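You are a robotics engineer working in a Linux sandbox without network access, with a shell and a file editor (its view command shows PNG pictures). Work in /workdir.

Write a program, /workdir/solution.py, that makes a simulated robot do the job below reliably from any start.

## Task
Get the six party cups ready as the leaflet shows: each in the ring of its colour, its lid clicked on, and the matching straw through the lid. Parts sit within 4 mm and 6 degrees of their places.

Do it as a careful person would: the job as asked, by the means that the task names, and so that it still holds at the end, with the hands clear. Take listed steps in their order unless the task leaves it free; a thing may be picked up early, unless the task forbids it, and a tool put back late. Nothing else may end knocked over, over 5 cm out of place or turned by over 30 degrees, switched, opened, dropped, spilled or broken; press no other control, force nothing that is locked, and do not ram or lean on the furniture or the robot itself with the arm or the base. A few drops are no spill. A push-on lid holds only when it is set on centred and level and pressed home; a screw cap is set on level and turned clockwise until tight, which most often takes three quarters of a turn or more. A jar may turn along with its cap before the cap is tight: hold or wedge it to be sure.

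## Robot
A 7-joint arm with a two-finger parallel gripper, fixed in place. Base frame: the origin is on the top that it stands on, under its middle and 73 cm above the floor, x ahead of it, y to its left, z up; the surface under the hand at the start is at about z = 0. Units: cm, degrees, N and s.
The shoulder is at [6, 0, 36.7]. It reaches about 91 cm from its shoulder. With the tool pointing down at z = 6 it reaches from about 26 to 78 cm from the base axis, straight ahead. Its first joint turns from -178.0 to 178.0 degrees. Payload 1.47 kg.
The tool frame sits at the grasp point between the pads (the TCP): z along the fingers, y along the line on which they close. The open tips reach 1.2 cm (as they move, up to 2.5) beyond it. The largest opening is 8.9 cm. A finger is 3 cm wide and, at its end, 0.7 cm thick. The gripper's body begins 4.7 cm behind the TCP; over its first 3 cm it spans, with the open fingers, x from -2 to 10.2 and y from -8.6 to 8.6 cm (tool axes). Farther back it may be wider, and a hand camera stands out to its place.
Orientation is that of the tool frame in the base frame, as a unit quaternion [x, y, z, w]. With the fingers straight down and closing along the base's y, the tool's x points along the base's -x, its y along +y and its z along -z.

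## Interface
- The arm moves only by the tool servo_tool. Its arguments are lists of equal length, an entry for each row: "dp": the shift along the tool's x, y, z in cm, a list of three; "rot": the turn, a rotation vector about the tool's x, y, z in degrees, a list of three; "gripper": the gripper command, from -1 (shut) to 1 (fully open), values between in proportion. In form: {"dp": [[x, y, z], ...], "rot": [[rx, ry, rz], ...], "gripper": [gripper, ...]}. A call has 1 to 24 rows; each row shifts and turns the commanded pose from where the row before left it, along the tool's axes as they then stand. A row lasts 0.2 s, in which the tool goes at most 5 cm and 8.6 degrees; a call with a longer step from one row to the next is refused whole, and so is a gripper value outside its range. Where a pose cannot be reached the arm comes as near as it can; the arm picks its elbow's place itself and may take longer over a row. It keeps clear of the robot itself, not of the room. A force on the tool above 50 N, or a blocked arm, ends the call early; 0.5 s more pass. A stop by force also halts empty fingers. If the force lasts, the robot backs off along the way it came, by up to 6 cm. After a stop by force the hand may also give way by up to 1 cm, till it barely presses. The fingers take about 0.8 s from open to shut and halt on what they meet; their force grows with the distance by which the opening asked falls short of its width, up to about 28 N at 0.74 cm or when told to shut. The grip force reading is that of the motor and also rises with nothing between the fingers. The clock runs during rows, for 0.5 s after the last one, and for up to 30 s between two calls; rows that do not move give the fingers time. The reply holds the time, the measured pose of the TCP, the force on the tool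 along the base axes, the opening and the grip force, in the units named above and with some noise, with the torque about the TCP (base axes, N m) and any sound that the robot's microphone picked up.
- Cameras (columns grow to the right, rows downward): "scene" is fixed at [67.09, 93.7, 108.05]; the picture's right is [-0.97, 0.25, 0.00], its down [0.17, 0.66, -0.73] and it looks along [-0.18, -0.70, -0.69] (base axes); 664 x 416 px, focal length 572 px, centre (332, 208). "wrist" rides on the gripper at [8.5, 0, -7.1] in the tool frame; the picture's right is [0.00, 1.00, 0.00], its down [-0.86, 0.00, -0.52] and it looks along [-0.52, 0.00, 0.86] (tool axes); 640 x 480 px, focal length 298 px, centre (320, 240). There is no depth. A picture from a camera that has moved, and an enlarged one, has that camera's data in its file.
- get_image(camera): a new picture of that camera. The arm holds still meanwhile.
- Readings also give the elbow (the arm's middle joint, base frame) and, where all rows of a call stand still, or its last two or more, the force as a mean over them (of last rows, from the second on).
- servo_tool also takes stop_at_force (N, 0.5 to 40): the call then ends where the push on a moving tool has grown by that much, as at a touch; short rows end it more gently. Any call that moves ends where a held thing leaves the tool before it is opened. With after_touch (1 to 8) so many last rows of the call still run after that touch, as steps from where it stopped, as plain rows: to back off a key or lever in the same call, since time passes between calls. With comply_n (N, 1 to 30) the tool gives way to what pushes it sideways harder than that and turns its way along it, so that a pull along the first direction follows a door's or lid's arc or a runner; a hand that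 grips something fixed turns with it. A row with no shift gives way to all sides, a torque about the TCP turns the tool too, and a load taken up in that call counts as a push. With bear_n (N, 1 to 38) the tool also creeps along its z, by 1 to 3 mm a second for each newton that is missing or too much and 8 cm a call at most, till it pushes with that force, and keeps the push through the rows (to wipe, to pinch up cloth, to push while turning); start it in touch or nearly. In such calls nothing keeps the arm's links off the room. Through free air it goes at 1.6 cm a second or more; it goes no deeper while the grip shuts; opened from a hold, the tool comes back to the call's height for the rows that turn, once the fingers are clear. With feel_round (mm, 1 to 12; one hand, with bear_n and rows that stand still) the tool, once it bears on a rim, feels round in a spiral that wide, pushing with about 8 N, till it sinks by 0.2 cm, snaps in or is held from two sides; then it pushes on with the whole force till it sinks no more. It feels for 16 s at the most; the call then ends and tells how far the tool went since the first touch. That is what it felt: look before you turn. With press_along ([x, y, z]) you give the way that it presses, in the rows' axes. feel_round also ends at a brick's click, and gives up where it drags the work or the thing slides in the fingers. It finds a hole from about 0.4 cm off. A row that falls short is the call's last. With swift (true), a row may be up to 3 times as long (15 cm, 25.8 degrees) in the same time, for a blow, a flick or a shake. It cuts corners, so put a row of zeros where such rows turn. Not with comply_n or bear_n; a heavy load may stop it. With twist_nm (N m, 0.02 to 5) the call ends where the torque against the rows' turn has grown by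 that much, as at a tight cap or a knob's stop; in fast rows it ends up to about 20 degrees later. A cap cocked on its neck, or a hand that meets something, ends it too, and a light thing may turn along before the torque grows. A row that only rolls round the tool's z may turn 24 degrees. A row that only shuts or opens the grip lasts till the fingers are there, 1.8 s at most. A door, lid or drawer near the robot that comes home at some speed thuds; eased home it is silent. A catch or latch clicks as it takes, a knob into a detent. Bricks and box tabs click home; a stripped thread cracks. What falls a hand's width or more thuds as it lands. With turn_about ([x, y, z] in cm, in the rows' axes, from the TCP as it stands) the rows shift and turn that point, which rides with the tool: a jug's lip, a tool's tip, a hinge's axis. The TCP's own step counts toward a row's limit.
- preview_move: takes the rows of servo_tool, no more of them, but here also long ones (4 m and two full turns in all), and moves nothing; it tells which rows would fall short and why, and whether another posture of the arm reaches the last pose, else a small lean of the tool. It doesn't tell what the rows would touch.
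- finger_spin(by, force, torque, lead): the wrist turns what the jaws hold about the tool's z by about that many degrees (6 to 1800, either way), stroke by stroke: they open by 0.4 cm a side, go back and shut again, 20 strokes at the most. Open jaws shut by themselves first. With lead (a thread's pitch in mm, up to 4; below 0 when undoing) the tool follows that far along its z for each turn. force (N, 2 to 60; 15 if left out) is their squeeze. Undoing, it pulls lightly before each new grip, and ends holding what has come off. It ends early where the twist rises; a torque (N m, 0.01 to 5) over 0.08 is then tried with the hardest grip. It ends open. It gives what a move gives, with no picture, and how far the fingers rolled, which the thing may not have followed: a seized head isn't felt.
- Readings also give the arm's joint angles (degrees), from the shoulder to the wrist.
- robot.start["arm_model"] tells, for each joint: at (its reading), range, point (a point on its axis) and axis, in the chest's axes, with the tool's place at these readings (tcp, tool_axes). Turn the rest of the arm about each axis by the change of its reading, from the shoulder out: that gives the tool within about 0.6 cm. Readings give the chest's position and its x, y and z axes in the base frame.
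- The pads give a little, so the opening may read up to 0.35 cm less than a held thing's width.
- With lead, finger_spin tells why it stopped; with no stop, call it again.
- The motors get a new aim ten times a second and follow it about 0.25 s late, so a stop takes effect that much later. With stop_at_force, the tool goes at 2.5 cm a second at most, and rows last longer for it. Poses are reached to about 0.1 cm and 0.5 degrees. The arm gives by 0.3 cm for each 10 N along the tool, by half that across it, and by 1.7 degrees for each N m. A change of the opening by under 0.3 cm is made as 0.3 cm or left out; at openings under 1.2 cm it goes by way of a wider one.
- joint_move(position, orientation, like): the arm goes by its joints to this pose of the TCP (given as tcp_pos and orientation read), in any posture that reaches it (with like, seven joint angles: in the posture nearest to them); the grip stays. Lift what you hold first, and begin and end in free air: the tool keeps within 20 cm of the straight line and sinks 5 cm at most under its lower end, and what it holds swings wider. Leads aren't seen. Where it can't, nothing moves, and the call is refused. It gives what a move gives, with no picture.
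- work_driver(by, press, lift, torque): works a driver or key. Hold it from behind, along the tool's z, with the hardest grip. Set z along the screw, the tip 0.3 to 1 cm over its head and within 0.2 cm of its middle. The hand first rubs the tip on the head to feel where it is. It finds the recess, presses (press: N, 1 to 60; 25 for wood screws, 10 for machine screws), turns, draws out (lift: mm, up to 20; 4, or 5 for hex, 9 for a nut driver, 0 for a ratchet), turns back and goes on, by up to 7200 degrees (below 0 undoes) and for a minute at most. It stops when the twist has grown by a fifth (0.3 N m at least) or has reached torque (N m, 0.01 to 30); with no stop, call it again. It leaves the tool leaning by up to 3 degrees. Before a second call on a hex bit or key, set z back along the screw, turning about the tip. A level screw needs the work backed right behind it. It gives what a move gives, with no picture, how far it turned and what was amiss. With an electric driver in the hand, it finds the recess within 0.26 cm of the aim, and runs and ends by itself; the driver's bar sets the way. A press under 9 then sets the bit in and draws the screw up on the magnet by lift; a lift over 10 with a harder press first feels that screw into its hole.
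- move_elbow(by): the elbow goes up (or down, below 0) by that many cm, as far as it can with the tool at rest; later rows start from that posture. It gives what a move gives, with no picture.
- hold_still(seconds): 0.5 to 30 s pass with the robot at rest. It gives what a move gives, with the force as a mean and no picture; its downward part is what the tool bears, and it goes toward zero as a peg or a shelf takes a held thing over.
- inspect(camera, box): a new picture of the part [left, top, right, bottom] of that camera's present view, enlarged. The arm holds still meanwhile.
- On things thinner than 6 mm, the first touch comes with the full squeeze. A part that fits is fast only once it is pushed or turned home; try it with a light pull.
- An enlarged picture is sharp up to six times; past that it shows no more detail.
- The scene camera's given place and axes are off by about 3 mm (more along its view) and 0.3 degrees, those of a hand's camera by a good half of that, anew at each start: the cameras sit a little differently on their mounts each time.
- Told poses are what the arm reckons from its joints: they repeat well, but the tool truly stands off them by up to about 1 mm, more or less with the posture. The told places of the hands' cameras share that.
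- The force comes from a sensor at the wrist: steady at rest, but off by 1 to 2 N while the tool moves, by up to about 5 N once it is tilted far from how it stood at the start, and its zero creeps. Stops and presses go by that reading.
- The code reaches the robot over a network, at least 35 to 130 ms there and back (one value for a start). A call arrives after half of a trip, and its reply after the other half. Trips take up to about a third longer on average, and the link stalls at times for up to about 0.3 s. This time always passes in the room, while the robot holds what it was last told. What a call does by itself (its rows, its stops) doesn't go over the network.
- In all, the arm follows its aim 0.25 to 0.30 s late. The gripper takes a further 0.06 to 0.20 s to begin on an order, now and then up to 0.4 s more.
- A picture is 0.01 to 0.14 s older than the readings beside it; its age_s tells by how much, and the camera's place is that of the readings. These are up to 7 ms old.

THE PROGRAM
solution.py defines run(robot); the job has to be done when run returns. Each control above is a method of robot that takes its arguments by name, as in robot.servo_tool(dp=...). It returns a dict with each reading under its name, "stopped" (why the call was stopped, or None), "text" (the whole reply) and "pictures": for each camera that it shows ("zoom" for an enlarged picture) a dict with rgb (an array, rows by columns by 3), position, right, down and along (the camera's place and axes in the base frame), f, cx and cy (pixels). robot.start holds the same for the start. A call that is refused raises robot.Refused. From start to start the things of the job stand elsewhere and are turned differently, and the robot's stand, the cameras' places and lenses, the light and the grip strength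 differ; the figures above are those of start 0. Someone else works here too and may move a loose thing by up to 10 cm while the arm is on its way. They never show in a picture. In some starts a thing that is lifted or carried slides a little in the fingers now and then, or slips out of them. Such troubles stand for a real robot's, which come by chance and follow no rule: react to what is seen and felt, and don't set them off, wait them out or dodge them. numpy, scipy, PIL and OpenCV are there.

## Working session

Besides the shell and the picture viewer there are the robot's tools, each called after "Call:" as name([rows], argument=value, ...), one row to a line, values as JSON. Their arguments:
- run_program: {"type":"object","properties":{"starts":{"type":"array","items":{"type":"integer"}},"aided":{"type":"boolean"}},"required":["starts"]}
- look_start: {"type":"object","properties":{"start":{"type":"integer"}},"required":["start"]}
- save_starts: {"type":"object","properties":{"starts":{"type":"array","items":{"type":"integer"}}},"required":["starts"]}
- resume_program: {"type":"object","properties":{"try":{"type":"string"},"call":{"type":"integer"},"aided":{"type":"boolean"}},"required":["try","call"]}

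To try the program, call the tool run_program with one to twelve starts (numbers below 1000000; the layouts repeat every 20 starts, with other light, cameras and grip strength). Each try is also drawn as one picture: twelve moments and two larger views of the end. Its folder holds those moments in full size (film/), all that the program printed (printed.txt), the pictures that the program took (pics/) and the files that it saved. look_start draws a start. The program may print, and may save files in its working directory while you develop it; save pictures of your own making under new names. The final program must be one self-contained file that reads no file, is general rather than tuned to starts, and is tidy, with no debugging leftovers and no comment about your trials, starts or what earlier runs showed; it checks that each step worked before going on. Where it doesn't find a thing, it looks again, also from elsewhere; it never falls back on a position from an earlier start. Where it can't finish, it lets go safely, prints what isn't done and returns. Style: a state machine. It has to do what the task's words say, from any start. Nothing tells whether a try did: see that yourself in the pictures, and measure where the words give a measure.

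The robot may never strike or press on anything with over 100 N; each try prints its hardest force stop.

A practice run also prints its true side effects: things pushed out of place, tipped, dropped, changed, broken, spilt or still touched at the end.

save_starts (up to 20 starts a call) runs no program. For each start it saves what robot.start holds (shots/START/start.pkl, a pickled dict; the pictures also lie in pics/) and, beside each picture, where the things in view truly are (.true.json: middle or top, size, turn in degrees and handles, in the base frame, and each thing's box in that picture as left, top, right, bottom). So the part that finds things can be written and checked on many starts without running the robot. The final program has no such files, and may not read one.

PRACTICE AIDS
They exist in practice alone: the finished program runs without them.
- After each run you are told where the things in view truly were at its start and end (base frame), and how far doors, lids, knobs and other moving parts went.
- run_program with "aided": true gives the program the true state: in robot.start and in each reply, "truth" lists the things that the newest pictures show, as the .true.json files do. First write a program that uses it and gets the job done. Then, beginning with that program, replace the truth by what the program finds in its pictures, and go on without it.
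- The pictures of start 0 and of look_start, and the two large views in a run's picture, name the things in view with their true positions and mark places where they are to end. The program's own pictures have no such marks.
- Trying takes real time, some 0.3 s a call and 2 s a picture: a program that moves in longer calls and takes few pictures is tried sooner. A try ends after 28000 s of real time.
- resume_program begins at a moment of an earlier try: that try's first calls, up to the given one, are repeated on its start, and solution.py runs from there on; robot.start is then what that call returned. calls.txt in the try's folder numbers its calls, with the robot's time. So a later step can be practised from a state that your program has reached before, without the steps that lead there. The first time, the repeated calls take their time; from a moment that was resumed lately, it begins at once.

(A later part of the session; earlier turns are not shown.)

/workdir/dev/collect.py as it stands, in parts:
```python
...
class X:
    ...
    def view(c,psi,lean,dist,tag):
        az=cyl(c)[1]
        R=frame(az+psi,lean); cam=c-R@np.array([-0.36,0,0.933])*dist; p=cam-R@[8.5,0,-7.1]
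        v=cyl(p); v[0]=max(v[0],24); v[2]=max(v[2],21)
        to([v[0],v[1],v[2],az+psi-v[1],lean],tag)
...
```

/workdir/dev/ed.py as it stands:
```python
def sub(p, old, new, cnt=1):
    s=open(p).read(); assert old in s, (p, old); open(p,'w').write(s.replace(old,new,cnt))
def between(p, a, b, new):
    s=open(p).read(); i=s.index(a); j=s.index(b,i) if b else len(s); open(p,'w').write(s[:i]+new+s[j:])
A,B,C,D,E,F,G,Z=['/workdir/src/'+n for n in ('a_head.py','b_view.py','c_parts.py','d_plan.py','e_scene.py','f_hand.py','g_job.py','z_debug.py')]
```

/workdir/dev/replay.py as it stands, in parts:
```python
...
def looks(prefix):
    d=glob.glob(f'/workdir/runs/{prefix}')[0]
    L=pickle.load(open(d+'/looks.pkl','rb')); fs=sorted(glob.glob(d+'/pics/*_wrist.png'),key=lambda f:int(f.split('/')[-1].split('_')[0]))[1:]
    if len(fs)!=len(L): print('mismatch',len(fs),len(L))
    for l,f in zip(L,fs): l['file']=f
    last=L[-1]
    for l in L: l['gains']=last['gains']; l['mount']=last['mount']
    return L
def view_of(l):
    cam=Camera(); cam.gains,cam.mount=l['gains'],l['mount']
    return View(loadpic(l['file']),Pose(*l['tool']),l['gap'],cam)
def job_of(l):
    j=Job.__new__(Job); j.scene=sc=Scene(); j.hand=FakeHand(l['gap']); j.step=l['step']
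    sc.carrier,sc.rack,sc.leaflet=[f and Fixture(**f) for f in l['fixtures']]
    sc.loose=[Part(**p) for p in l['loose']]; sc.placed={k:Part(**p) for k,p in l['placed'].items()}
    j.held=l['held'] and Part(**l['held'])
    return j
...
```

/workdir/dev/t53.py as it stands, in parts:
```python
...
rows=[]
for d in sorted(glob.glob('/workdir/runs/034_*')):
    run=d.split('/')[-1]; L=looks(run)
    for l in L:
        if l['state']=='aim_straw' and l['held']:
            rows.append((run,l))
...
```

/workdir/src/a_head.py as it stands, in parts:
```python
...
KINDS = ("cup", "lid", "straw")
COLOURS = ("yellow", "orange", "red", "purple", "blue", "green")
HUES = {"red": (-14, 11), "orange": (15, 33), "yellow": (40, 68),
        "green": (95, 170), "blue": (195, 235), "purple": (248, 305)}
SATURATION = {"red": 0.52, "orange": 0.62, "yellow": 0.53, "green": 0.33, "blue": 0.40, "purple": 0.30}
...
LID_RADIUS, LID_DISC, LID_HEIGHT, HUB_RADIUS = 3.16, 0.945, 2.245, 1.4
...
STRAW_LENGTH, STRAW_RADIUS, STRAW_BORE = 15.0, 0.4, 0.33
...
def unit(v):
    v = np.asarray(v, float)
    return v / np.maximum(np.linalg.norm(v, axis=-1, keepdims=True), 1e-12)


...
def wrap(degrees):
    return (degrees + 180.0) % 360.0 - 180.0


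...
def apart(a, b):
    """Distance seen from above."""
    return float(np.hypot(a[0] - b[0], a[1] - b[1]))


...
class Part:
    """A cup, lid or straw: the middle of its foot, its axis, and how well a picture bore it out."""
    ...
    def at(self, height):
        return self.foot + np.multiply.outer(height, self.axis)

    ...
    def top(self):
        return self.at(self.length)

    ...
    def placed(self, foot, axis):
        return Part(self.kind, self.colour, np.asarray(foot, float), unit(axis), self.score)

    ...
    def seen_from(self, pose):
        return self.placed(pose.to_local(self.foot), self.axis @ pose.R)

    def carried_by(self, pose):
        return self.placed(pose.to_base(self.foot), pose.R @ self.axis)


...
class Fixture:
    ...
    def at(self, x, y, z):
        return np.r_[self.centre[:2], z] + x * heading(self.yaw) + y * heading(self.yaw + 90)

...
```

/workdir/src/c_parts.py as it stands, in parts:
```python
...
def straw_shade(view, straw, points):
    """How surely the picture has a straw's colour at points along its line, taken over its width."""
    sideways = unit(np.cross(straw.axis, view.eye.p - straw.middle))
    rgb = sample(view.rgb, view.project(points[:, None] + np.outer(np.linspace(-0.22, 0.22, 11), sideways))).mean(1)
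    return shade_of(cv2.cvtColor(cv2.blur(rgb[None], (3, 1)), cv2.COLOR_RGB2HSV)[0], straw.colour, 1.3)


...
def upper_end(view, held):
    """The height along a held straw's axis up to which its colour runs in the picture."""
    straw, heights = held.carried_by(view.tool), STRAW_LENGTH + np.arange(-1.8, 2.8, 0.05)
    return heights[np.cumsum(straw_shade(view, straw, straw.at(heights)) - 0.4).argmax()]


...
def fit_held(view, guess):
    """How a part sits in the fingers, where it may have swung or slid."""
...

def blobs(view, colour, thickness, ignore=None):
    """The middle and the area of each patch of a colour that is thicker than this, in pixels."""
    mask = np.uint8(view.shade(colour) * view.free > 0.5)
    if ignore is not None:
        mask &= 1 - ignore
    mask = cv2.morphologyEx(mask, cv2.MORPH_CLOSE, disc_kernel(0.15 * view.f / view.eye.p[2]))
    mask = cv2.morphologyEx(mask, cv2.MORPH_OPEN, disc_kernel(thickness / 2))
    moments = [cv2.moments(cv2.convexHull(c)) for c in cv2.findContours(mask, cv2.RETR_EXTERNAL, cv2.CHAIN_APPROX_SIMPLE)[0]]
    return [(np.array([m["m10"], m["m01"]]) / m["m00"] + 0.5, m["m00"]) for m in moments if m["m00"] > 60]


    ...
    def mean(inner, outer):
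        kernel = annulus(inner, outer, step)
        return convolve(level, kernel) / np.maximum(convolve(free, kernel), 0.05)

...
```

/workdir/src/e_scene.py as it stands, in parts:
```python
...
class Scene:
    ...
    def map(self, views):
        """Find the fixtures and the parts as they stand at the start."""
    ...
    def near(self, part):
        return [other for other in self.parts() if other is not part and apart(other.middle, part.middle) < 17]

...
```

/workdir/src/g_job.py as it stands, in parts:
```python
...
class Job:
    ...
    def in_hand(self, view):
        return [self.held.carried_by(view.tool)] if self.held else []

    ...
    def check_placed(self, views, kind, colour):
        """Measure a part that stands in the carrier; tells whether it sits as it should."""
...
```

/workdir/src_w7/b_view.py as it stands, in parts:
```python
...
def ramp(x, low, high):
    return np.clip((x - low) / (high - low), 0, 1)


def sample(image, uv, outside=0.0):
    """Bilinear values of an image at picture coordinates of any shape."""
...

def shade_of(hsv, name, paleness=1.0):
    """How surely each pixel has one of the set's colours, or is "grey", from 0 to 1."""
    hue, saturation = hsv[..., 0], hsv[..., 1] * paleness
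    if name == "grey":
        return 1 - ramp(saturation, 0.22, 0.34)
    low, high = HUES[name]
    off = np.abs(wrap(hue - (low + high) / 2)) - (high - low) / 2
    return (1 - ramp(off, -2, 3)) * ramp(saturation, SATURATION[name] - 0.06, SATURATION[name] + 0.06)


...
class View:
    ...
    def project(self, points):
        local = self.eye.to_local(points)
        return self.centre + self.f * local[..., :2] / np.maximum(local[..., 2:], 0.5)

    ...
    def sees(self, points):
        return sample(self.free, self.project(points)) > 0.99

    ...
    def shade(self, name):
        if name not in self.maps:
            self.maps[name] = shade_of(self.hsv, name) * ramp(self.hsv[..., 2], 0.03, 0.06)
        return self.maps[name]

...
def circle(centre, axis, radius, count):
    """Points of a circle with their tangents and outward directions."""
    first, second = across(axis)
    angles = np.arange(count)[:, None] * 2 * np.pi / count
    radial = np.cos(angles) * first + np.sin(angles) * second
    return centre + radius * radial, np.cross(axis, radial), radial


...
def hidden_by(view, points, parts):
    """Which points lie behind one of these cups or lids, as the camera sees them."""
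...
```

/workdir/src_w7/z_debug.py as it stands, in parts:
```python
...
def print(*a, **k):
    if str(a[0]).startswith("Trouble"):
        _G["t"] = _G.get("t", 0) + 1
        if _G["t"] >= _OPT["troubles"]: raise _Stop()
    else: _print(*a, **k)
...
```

View /workdir/view/a.png

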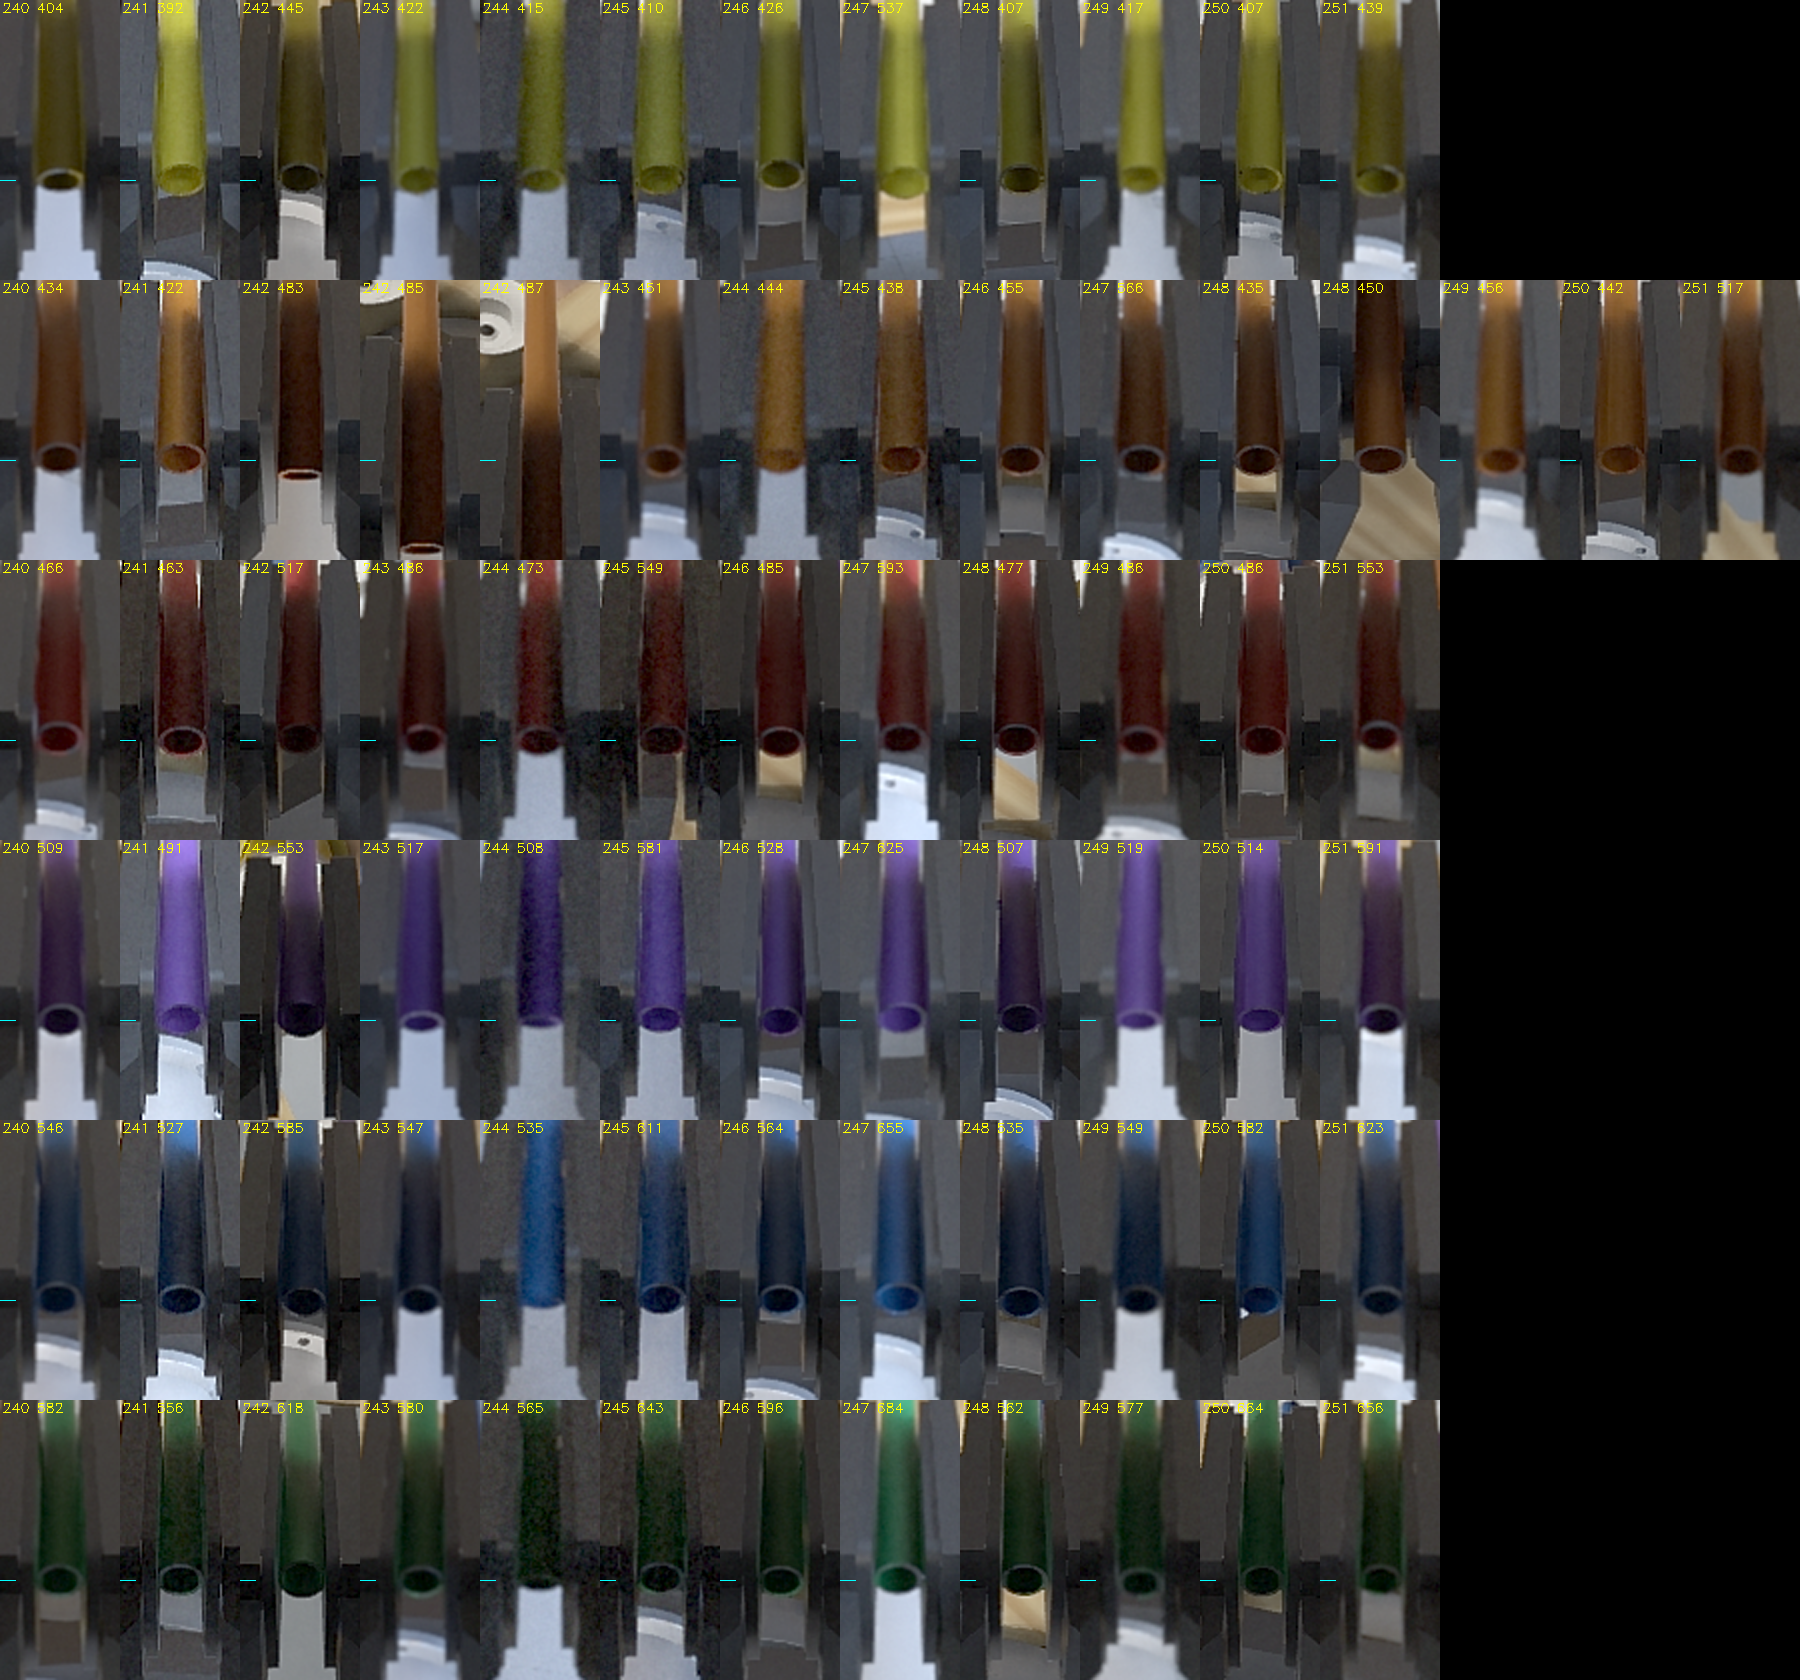

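```bash
cd /workdir/dev; cat > t54.py <<'E'
from replay import *
rows=pickle.load(open('/tmp/aim.pkl','rb'))
def hsv_at(v,s,pts):
    side=unit(np.cross(s.axis,v.eye.p-s.middle))
    rgb=sample(v.rgb,v.project(pts[:,None]+np.outer(np.linspace(-0.22,0.22,11),side))).mean(1)
    return cv2.cvtColor(rgb[None],cv2.COLOR_RGB2HSV)[0]
for c in COLOURS:
    print(c,HUES[c],SATURATION[c])
    for run,l in rows:
        if l['held']['colour']==c and not(run[-3:]=='242' and l['n'] in(485,487)):
            v=view_of(l); s=Part(**l['held']).carried_by(v.tool)
            h=hsv_at(v,s,s.at(np.array([0.6,6,11,12.5,13.3,14,14.6,15.7,16.2])))
            print('  ',run[-3:],' '.join('%3.0f/%.2f/%.2f'%(wrap(a) if c in('red','orange') else a,b,d) for a,b,d in h))
E
python3 t54.py
```

```text
yellow (40, 68) 0.53
   240  48/0.65/0.51  50/0.75/0.52  50/0.78/0.34  46/0.74/0.11  46/0.80/0.11  46/0.84/0.10  45/0.85/0.10 221/0.24/0.75 221/0.25/0.78
   241  54/0.69/0.55  58/0.73/0.66  59/0.75/0.62  61/0.76/0.38  60/0.75/0.38  61/0.75/0.39  60/0.72/0.39 345/0.07/0.12 222/0.20/0.17
   242  46/0.71/0.47  46/0.75/0.44  47/0.79/0.28  45/0.74/0.10  45/0.80/0.09  46/0.87/0.09  47/0.79/0.10  32/0.05/0.51  16/0.02/0.43
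   243  49/0.67/0.53  55/0.72/0.55  59/0.73/0.42  64/0.73/0.22  65/0.75/0.22  64/0.75/0.22  65/0.74/0.22 221/0.31/0.60 220/0.32/0.62
   244  52/0.71/0.41  55/0.76/0.47  57/0.78/0.40  61/0.78/0.20  61/0.83/0.18  61/0.81/0.18  63/0.77/0.18 220/0.24/0.56 218/0.24/0.55
   245  48/0.66/0.46  54/0.72/0.49  58/0.73/0.38  63/0.71/0.23  63/0.71/0.23  64/0.72/0.24  64/0.72/0.24 217/0.20/0.52 221/0.25/0.48
   246  46/0.66/0.42  54/0.73/0.47  58/0.74/0.38  60/0.72/0.16  61/0.78/0.16  61/0.78/0.16  61/0.64/0.15 237/0.03/0.18  15/0.11/0.10
   247  52/0.63/0.56  55/0.72/0.60  59/0.75/0.51  62/0.74/0.37  62/0.75/0.38  61/0.76/0.36  61/0.75/0.38  37/0.42/0.71 219/0.28/0.38
   248  47/0.69/0.51  53/0.73/0.55  57/0.73/0.40  58/0.72/0.13  60/0.78/0.13  59/0.81/0.13  58/0.80/0.13 226/0.06/0.24 340/0.04/0.11
   249  51/0.66/0.57  55/0.74/0.65  57/0.77/0.51  59/0.78/0.31  58/0.80/0.31  59/0.79/0.32  59/0.77/0.33 218/0.18/0.66 217/0.18/0.68
   250  51/0.70/0.50  53/0.76/0.52  55/0.79/0.41  58/0.80/0.22  58/0.83/0.21  58/0.83/0.21  57/0.83/0.20 218/0.19/0.34 218/0.12/0.41
   251  45/0.64/0.48  48/0.74/0.48  48/0.83/0.33  46/0.79/0.14  48/0.85/0.12  49/0.85/0.13  50/0.82/0.13 224/0.12/0.20 218/0.16/0.85
orange (15, 33) 0.62
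   240  22/0.69/0.52  23/0.72/0.53  24/0.77/0.33  21/0.75/0.13  20/0.83/0.12  20/0.82/0.12  19/0.80/0.12 -138/0.21/0.65 -139/0.23/0.69
   241  25/0.69/0.58  28/0.77/0.65  29/0.78/0.56  28/0.76/0.24  28/0.77/0.24  28/0.80/0.24  28/0.78/0.24 -140/0.18/0.35 -51/0.04/0.13
   242  26/0.78/0.48  26/0.78/0.48  26/0.80/0.37  17/0.82/0.08  15/0.91/0.06  13/0.89/0.06  12/0.92/0.05  23/0.07/0.46  25/0.07/0.46
   243  24/0.63/0.49  26/0.74/0.50  27/0.77/0.35  26/0.76/0.12  26/0.82/0.12  27/0.82/0.12  27/0.83/0.12 -136/0.30/0.17 -140/0.28/0.60
   244  25/0.77/0.43  27/0.82/0.47  29/0.80/0.42  29/0.80/0.25  30/0.82/0.24  29/0.82/0.23  30/0.82/0.24 -141/0.24/0.54 -140/0.23/0.52
   245  23/0.73/0.43  25/0.75/0.45  27/0.77/0.35  27/0.73/0.16  27/0.81/0.16  30/0.81/0.16  29/0.81/0.16 -111/0.12/0.13 -140/0.21/0.41
   246  23/0.69/0.45  25/0.74/0.50  27/0.77/0.36  23/0.75/0.13  24/0.82/0.12  25/0.83/0.12  24/0.82/0.12 -38/0.01/0.20 -108/0.05/0.10
   247  25/0.69/0.59  26/0.73/0.57  25/0.78/0.32  24/0.71/0.11  21/0.81/0.09  21/0.85/0.09  20/0.85/0.09 -131/0.14/0.14 -141/0.29/0.30
   248  22/0.68/0.45  26/0.76/0.50  28/0.78/0.37  22/0.71/0.09  20/0.79/0.08  19/0.82/0.08  20/0.85/0.08  38/0.41/0.15 -125/0.03/0.20
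   248  23/0.72/0.45  26/0.77/0.48  19/0.80/0.09  18/0.86/0.06  19/0.84/0.07  21/0.86/0.12  22/0.85/0.14  36/0.41/0.37  36/0.38/0.33
   249  24/0.71/0.61  27/0.76/0.65  27/0.78/0.44  27/0.79/0.20  27/0.85/0.20  27/0.86/0.20  28/0.85/0.21 -143/0.18/0.69 -142/0.17/0.73
   250  24/0.75/0.51  25/0.79/0.51  26/0.81/0.36  26/0.82/0.17  26/0.86/0.16  26/0.87/0.16  26/0.86/0.16 -35/0.06/0.11 -144/0.18/0.36
   251  23/0.67/0.57  24/0.75/0.54  24/0.76/0.31  23/0.76/0.11  19/0.89/0.09  19/0.92/0.09  19/0.94/0.09 -151/0.08/0.34  38/0.39/0.42
red (-14, 11) 0.52
   240   8/0.63/0.48   7/0.68/0.46   5/0.70/0.31   7/0.69/0.12   4/0.83/0.11   3/0.86/0.11   4/0.86/0.11 -128/0.10/0.18 -138/0.13/0.69
   241   7/0.58/0.37   6/0.63/0.36   6/0.71/0.24  11/0.68/0.10   5/0.81/0.08   7/0.82/0.07   2/0.81/0.07 -139/0.17/0.26 -141/0.17/0.33
   242   6/0.68/0.47   4/0.72/0.48   4/0.76/0.25   8/0.76/0.07   5/0.85/0.06   5/0.87/0.06   5/0.87/0.06  29/0.15/0.06 -114/0.03/0.15
   243   8/0.57/0.39   6/0.67/0.37   5/0.74/0.25   9/0.74/0.08   7/0.85/0.06   5/0.82/0.06   5/0.85/0.06  18/0.22/0.12 -128/0.17/0.15
   244   5/0.64/0.38   5/0.69/0.40   4/0.77/0.26   4/0.76/0.10   9/0.83/0.08   4/0.77/0.08   2/0.78/0.08 -141/0.24/0.62 -140/0.25/0.64
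   245   8/0.61/0.36   6/0.66/0.34   5/0.74/0.18   4/0.74/0.08   3/0.81/0.08   7/0.84/0.08   6/0.78/0.08  -1/0.16/0.10 -28/0.03/0.14
   246   6/0.64/0.35   4/0.67/0.35   5/0.73/0.23   5/0.74/0.08   5/0.86/0.07   3/0.85/0.07   3/0.86/0.07  36/0.43/0.36 -73/0.02/0.18
   247   4/0.60/0.63   5/0.68/0.62   7/0.73/0.32  10/0.68/0.12   6/0.74/0.11   4/0.78/0.10   2/0.71/0.10 -147/0.17/0.92 -143/0.24/0.97
   248   7/0.62/0.38   6/0.68/0.38   4/0.76/0.26   7/0.74/0.08   5/0.79/0.07   4/0.82/0.07   5/0.83/0.07  35/0.40/0.51  37/0.41/0.48
   249   8/0.61/0.42   6/0.67/0.41   5/0.74/0.23   7/0.83/0.10   5/0.86/0.08   5/0.90/0.08   5/0.89/0.08  27/0.21/0.13 -134/0.11/0.18
   250   7/0.67/0.43   5/0.70/0.41   5/0.75/0.27   8/0.76/0.10   5/0.86/0.09   5/0.90/0.09   4/0.88/0.09  19/0.05/0.22  19/0.20/0.11
   251   8/0.61/0.40   7/0.68/0.38   7/0.74/0.24  10/0.78/0.08   9/0.88/0.07   5/0.87/0.06   1/0.57/0.06 -91/0.02/0.23  29/0.03/0.22
purple (248, 305) 0.3
   240 269/0.43/0.47 270/0.46/0.46 271/0.51/0.29 287/0.44/0.09 278/0.62/0.08 276/0.64/0.08 273/0.64/0.08 227/0.14/0.66 225/0.16/0.69
   241 259/0.54/0.70 257/0.60/0.83 255/0.63/0.75 253/0.65/0.44 253/0.66/0.44 253/0.65/0.46 254/0.66/0.46 216/0.18/0.81 217/0.22/0.89
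   242 271/0.37/0.28 274/0.41/0.25 276/0.47/0.16 281/0.46/0.06 270/0.56/0.06 265/0.59/0.06 258/0.67/0.04 200/0.05/0.54 204/0.06/0.54
   243 261/0.53/0.45 256/0.61/0.54 254/0.65/0.44 253/0.71/0.18 252/0.74/0.18 253/0.76/0.16 252/0.76/0.16 220/0.30/0.70 220/0.30/0.70
   244 257/0.59/0.43 256/0.63/0.53 254/0.67/0.50 252/0.75/0.18 252/0.79/0.14 252/0.79/0.12 251/0.76/0.14 219/0.23/0.53 218/0.22/0.53
   245 264/0.49/0.44 258/0.57/0.54 255/0.64/0.47 251/0.69/0.29 251/0.72/0.29 251/0.71/0.29 251/0.71/0.29 222/0.23/0.57 221/0.23/0.57
   246 266/0.46/0.45 258/0.59/0.58 255/0.63/0.47 256/0.62/0.17 255/0.68/0.16 255/0.70/0.17 255/0.71/0.17 222/0.25/0.16 218/0.24/0.60
   247 267/0.48/0.48 259/0.59/0.62 257/0.61/0.45 254/0.64/0.23 255/0.69/0.24 254/0.68/0.24 254/0.68/0.26 225/0.13/0.14 233/0.12/0.14
   248 265/0.48/0.47 259/0.58/0.57 255/0.63/0.44 280/0.38/0.08 272/0.58/0.07 269/0.60/0.07 266/0.64/0.07 296/0.04/0.11 218/0.31/0.31
   249 264/0.50/0.56 260/0.59/0.67 257/0.62/0.60 255/0.65/0.36 255/0.66/0.33 256/0.67/0.31 256/0.65/0.32 218/0.18/0.82 218/0.18/0.83
   250 264/0.52/0.46 262/0.57/0.49 259/0.62/0.42 257/0.66/0.24 257/0.68/0.23 256/0.68/0.22 257/0.68/0.21 221/0.09/0.46 221/0.09/0.45
   251 273/0.41/0.45 263/0.53/0.53 274/0.50/0.29 298/0.40/0.09 286/0.57/0.08 285/0.59/0.08 283/0.58/0.08 218/0.19/0.87 218/0.19/0.84
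blue (195, 235) 0.4
   240 216/0.45/0.45 218/0.53/0.43 217/0.56/0.26 221/0.44/0.09 219/0.64/0.08 217/0.69/0.08 218/0.67/0.08 222/0.22/0.45 224/0.17/0.63
   241 221/0.55/0.54 219/0.68/0.64 217/0.72/0.43 222/0.33/0.09 222/0.50/0.08 222/0.53/0.07 219/0.56/0.09 224/0.18/0.21 216/0.18/0.85
   242 216/0.49/0.32 216/0.56/0.32 214/0.63/0.22 219/0.43/0.06 219/0.63/0.05 219/0.65/0.05 221/0.66/0.05  34/0.05/0.58  22/0.03/0.43
   243 225/0.48/0.42 221/0.62/0.47 220/0.68/0.30 240/0.28/0.06 235/0.46/0.05 231/0.52/0.05 227/0.56/0.05 222/0.24/0.65 222/0.25/0.68
   244 220/0.66/0.48 218/0.77/0.56 218/0.81/0.54 218/0.86/0.27 218/0.87/0.24 218/0.91/0.22 218/0.89/0.25 223/0.20/0.52 224/0.20/0.51
   245 222/0.48/0.41 221/0.61/0.45 219/0.71/0.35 225/0.67/0.14 222/0.78/0.13 219/0.79/0.14 221/0.79/0.14 221/0.22/0.53 223/0.20/0.57
   246 221/0.51/0.45 219/0.68/0.55 219/0.73/0.37 223/0.40/0.07 219/0.59/0.07 221/0.61/0.07 222/0.61/0.06 358/0.08/0.12 223/0.28/0.18
   247 221/0.62/0.68 218/0.72/0.78 218/0.71/0.41 222/0.67/0.19 220/0.76/0.18 220/0.79/0.18 219/0.77/0.19 217/0.29/0.60 217/0.26/0.88
   248 221/0.52/0.42 219/0.65/0.48 219/0.71/0.35 228/0.37/0.07 225/0.58/0.06 225/0.66/0.06 222/0.69/0.06 294/0.02/0.21 248/0.02/0.14
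   249 221/0.49/0.45 218/0.63/0.51 217/0.66/0.31 220/0.50/0.08 220/0.74/0.07 220/0.79/0.06 220/0.83/0.06 219/0.15/0.69 219/0.15/0.72
   250 220/0.52/0.37 218/0.60/0.39 216/0.71/0.29 219/0.76/0.14 218/0.85/0.14 218/0.86/0.14 217/0.86/0.13  31/0.30/0.11 333/0.02/0.16
   251 225/0.43/0.44 220/0.60/0.50 217/0.57/0.29 227/0.32/0.09 222/0.58/0.08 220/0.66/0.08 220/0.67/0.07 225/0.12/0.21 219/0.13/0.89
green (95, 170) 0.33
   240 119/0.34/0.35 127/0.43/0.31 128/0.51/0.20 101/0.48/0.07 111/0.56/0.06 115/0.62/0.05 117/0.62/0.05  26/0.29/0.10  24/0.24/0.11
   241 116/0.35/0.29 126/0.41/0.27 123/0.49/0.16  85/0.50/0.06 106/0.59/0.04 105/0.71/0.03 124/0.52/0.04 219/0.18/0.31 299/0.05/0.13
   242 115/0.39/0.33 122/0.41/0.32 121/0.43/0.18  90/0.41/0.07 101/0.51/0.06 114/0.51/0.07 133/0.55/0.02 206/0.07/0.38 206/0.07/0.38
   243 120/0.32/0.31 129/0.43/0.29 130/0.54/0.20  90/0.52/0.06 103/0.55/0.04 117/0.55/0.04 120/0.60/0.04 232/0.16/0.16 220/0.19/0.66
   244 136/0.48/0.28 141/0.61/0.30 143/0.64/0.21 104/0.42/0.04 116/0.58/0.03 115/0.63/0.02 121/0.55/0.02 219/0.25/0.74 219/0.25/0.73
   245 118/0.35/0.29 127/0.42/0.27 128/0.54/0.16 100/0.44/0.06 111/0.53/0.04 120/0.57/0.04 114/0.58/0.03 222/0.17/0.51 224/0.18/0.49
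   246 124/0.39/0.29 136/0.51/0.28 134/0.56/0.17  96/0.49/0.05 108/0.59/0.04 113/0.62/0.03 116/0.59/0.03 236/0.07/0.20 360/0.07/0.11
   247 147/0.52/0.52 148/0.61/0.54 145/0.63/0.30 139/0.54/0.14 141/0.61/0.13 142/0.62/0.13 148/0.63/0.13 219/0.20/0.82 219/0.20/0.82
   248 120/0.36/0.29 131/0.46/0.29 130/0.53/0.17  96/0.51/0.05 111/0.61/0.04 120/0.62/0.04 121/0.63/0.04  36/0.45/0.52 318/0.02/0.18
   249 119/0.32/0.31 130/0.45/0.28 122/0.50/0.16 107/0.53/0.04 125/0.60/0.03 125/0.65/0.03 117/0.64/0.03 217/0.21/0.33 218/0.14/0.61
   250 126/0.41/0.31 132/0.49/0.30 127/0.55/0.17 111/0.58/0.05 126/0.65/0.04 131/0.74/0.04 132/0.74/0.04 317/0.06/0.09 299/0.07/0.09
   251 121/0.33/0.34 128/0.43/0.33 125/0.50/0.22  75/0.54/0.05 100/0.62/0.03 109/0.64/0.03 110/0.66/0.03  25/0.04/0.27  13/0.11/0.13
```

```bash
cd /workdir/dev; cat > /tmp/e4.py <<'E'
from ed import *
sub(B,'''def shade_of(hsv, name, paleness=1.0):
    """How surely each pixel has one of the set's colours, or is "grey", from 0 to 1."""''','''def shade_of(hsv, name, paleness=1.0, drift=0.0):
    """How surely each pixel has one of the set's colours, or is "grey", from 0 to 1. In deep shade the hue may drift."""''')
sub(B,'''(high - low) / 2
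    return (1 - ramp(off''','''(high - low) / 2 - drift * (1 - ramp(hsv[..., 2], 0.1, 0.16))
    return (1 - ramp(off''')
sub(C,'straw.colour, 1.3)','straw.colour, 1.3, 20)')
sub(C,'''def blobs(view''','''def colour_share(views, part, others):
    """The share of the visible points at a standing part's upper end that have its colour."""
    if part.kind == "straw":
        points = part.at(STRAW_LENGTH - np.linspace(0.4, 4.4, 16))
        shades = [straw_shade(view, part, points) for view in views]
    else:
        points = circle(part.top if part.kind == "cup" else part.at(LID_DISC), part.axis, 2.3, 16)[0]
        shades = [sample(view.shade(part.colour or "grey"), view.project(points)) for view in views]
    shown = np.array([view.sees(points) & ~hidden_by(view, points, others) for view in views])
    return float((shades * shown).sum() / max(shown.sum(), 1))


def blobs(view''')
E
PYTHONPATH=. python3 /tmp/e4.py
cat > t55.py <<'E'
from replay import *
from multiprocessing import Pool
def one(run):
    L=looks(run); out=[]
    insp=[l for l in L if l['state']=='inspect'][:3]
    groups=[([l],[l['step']]) for l in L if l['state']=='release']+[([l],[(KINDS[KINDS.index(l['step'][0])-1],l['step'][1])]) for l in L if l['state'] in('carry','aim_straw') and l['step'][0]!='cup']+[(insp,[('straw',c) for c in COLOURS])]
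    for ls,steps in groups:
        V=[view_of(l) for l in ls]; j=job_of(ls[0])
        for k,c in steps:
            ok=j.check_placed(V,k,c); part=j.scene.placed[k,c]
            others=[o for o in j.scene.near(part) if apart(o.foot,part.foot)>3 or o.top[2]>part.top[2]]+[h for v in V for h in j.in_hand(v)]
            out.append((k,ls[0]['state'],colour_share(V,part,others),part.score,run[-3:],ls[0]['n'],c,ok))
    return out
R=sum(Pool(2).map(one,[d.split('/')[-1] for d in sorted(glob.glob('/workdir/runs/034_*'))]),[])
for key in sorted({r[:2] for r in R}):
    rs=sorted([r for r in R if r[:2]==key],key=lambda r:r[2])
    print(key,len(rs),'colour',' '.join('%.2f(%s %d %s)'%(r[2],r[4],r[5],r[6]) for r in rs[:4]),'| score',np.sort([r[3] for r in rs])[:6],'fails',[r[4:7] for r in rs if not r[7]])
E
python3 t55.py
cat > t56.py <<'E'
from replay import *
L=looks('034_start242')
for l in L:
    if l['n'] in (480,483,485,487):
        v=view_of(l); g=Part(**l['held']); s=fit_held(v,g.carried_by(v.tool)); h=s.seen_from(v.tool); print(l['n'],g.foot,'->',h.foot,'s%.2f'%s.score,upper_end(v,h))
E
python3 t56.py
```

```text
('cup', 'carry') 72 colour 0.67(244 241 orange) 0.67(245 230 orange) 0.71(243 235 orange) 0.72(251 223 orange) | score [0.48 0.52 0.53 0.54 0.54 0.55] fails []
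('cup', 'release') 72 colour 0.78(244 100 orange) 0.82(242 88 orange) 0.84(241 86 orange) 0.84(249 156 blue) | score [0.4  0.4  0.42 0.44 0.44 0.47] fails []
('lid', 'aim_straw') 75 colour 1.00(240 404 yellow) 1.00(240 434 orange) 1.00(240 466 red) 1.00(240 509 purple) | score [0.59 0.61 0.63 0.63 0.64 0.65] fails []
('lid', 'carry') 84 colour 1.00(240 401 yellow) 1.00(240 431 orange) 1.00(240 463 red) 1.00(240 506 purple) | score [0.63 0.64 0.66 0.67 0.68 0.69] fails []
('lid', 'release') 72 colour 1.00(240 200 yellow) 1.00(240 235 orange) 1.00(240 269 red) 1.00(240 301 purple) | score [0.65 0.7  0.7  0.7  0.73 0.73] fails []
('straw', 'inspect') 72 colour 0.00(242 633 orange) 0.70(249 592 purple) 0.71(244 583 green) 0.81(241 569 red) | score [0.31 0.45 0.5  0.54 0.54 0.55] fails [('242', 633, 'orange')]
('straw', 'release') 72 colour 0.00(242 497 orange) 1.00(240 414 yellow) 1.00(240 446 orange) 1.00(240 478 red) | score [0.5  0.55 0.56 0.56 0.59 0.59] fails []
480 [ 4.67 -0.03 13.35] -> [ 4.25 -0.07 13.5 ] s0.84 15.05
483 [ 4.25 -0.07 13.5 ] -> [ 4.27 -0.04 13.49] s0.79 15.05
485 [ 3.97 -0.05 14.97] -> [ 4.31 -0.04 13.27] s0.82 15.05
487 [ 3.73 -0.06 16.17] -> [ 4.31 -0.04 13.24] s0.85 15.05
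```

```bash
cd /workdir; ls src; wc -l src/*; cat build.sh; grep -n "colour_share" -n src/*
```

```text
a_head.py
b_view.py
c_parts.py
d_plan.py
e_scene.py
f_hand.py
g_job.py
z_debug.py
   214 src/a_head.py
   324 src/b_view.py
   457 src/c_parts.py
   380 src/d_plan.py
   140 src/e_scene.py
   148 src/f_hand.py
   452 src/g_job.py
    94 src/z_debug.py
  2209 total
#!/bin/bash
cd /workdir
if [ "$1" = final ]; then cat src/[a-h]_*.py > solution.py; else cat src/[a-h]_*.py src/z_debug.py > solution.py; fi
python3 -m py_compile solution.py && wc -l solution.py
src/c_parts.py:237:def colour_share(views, part, others):
```

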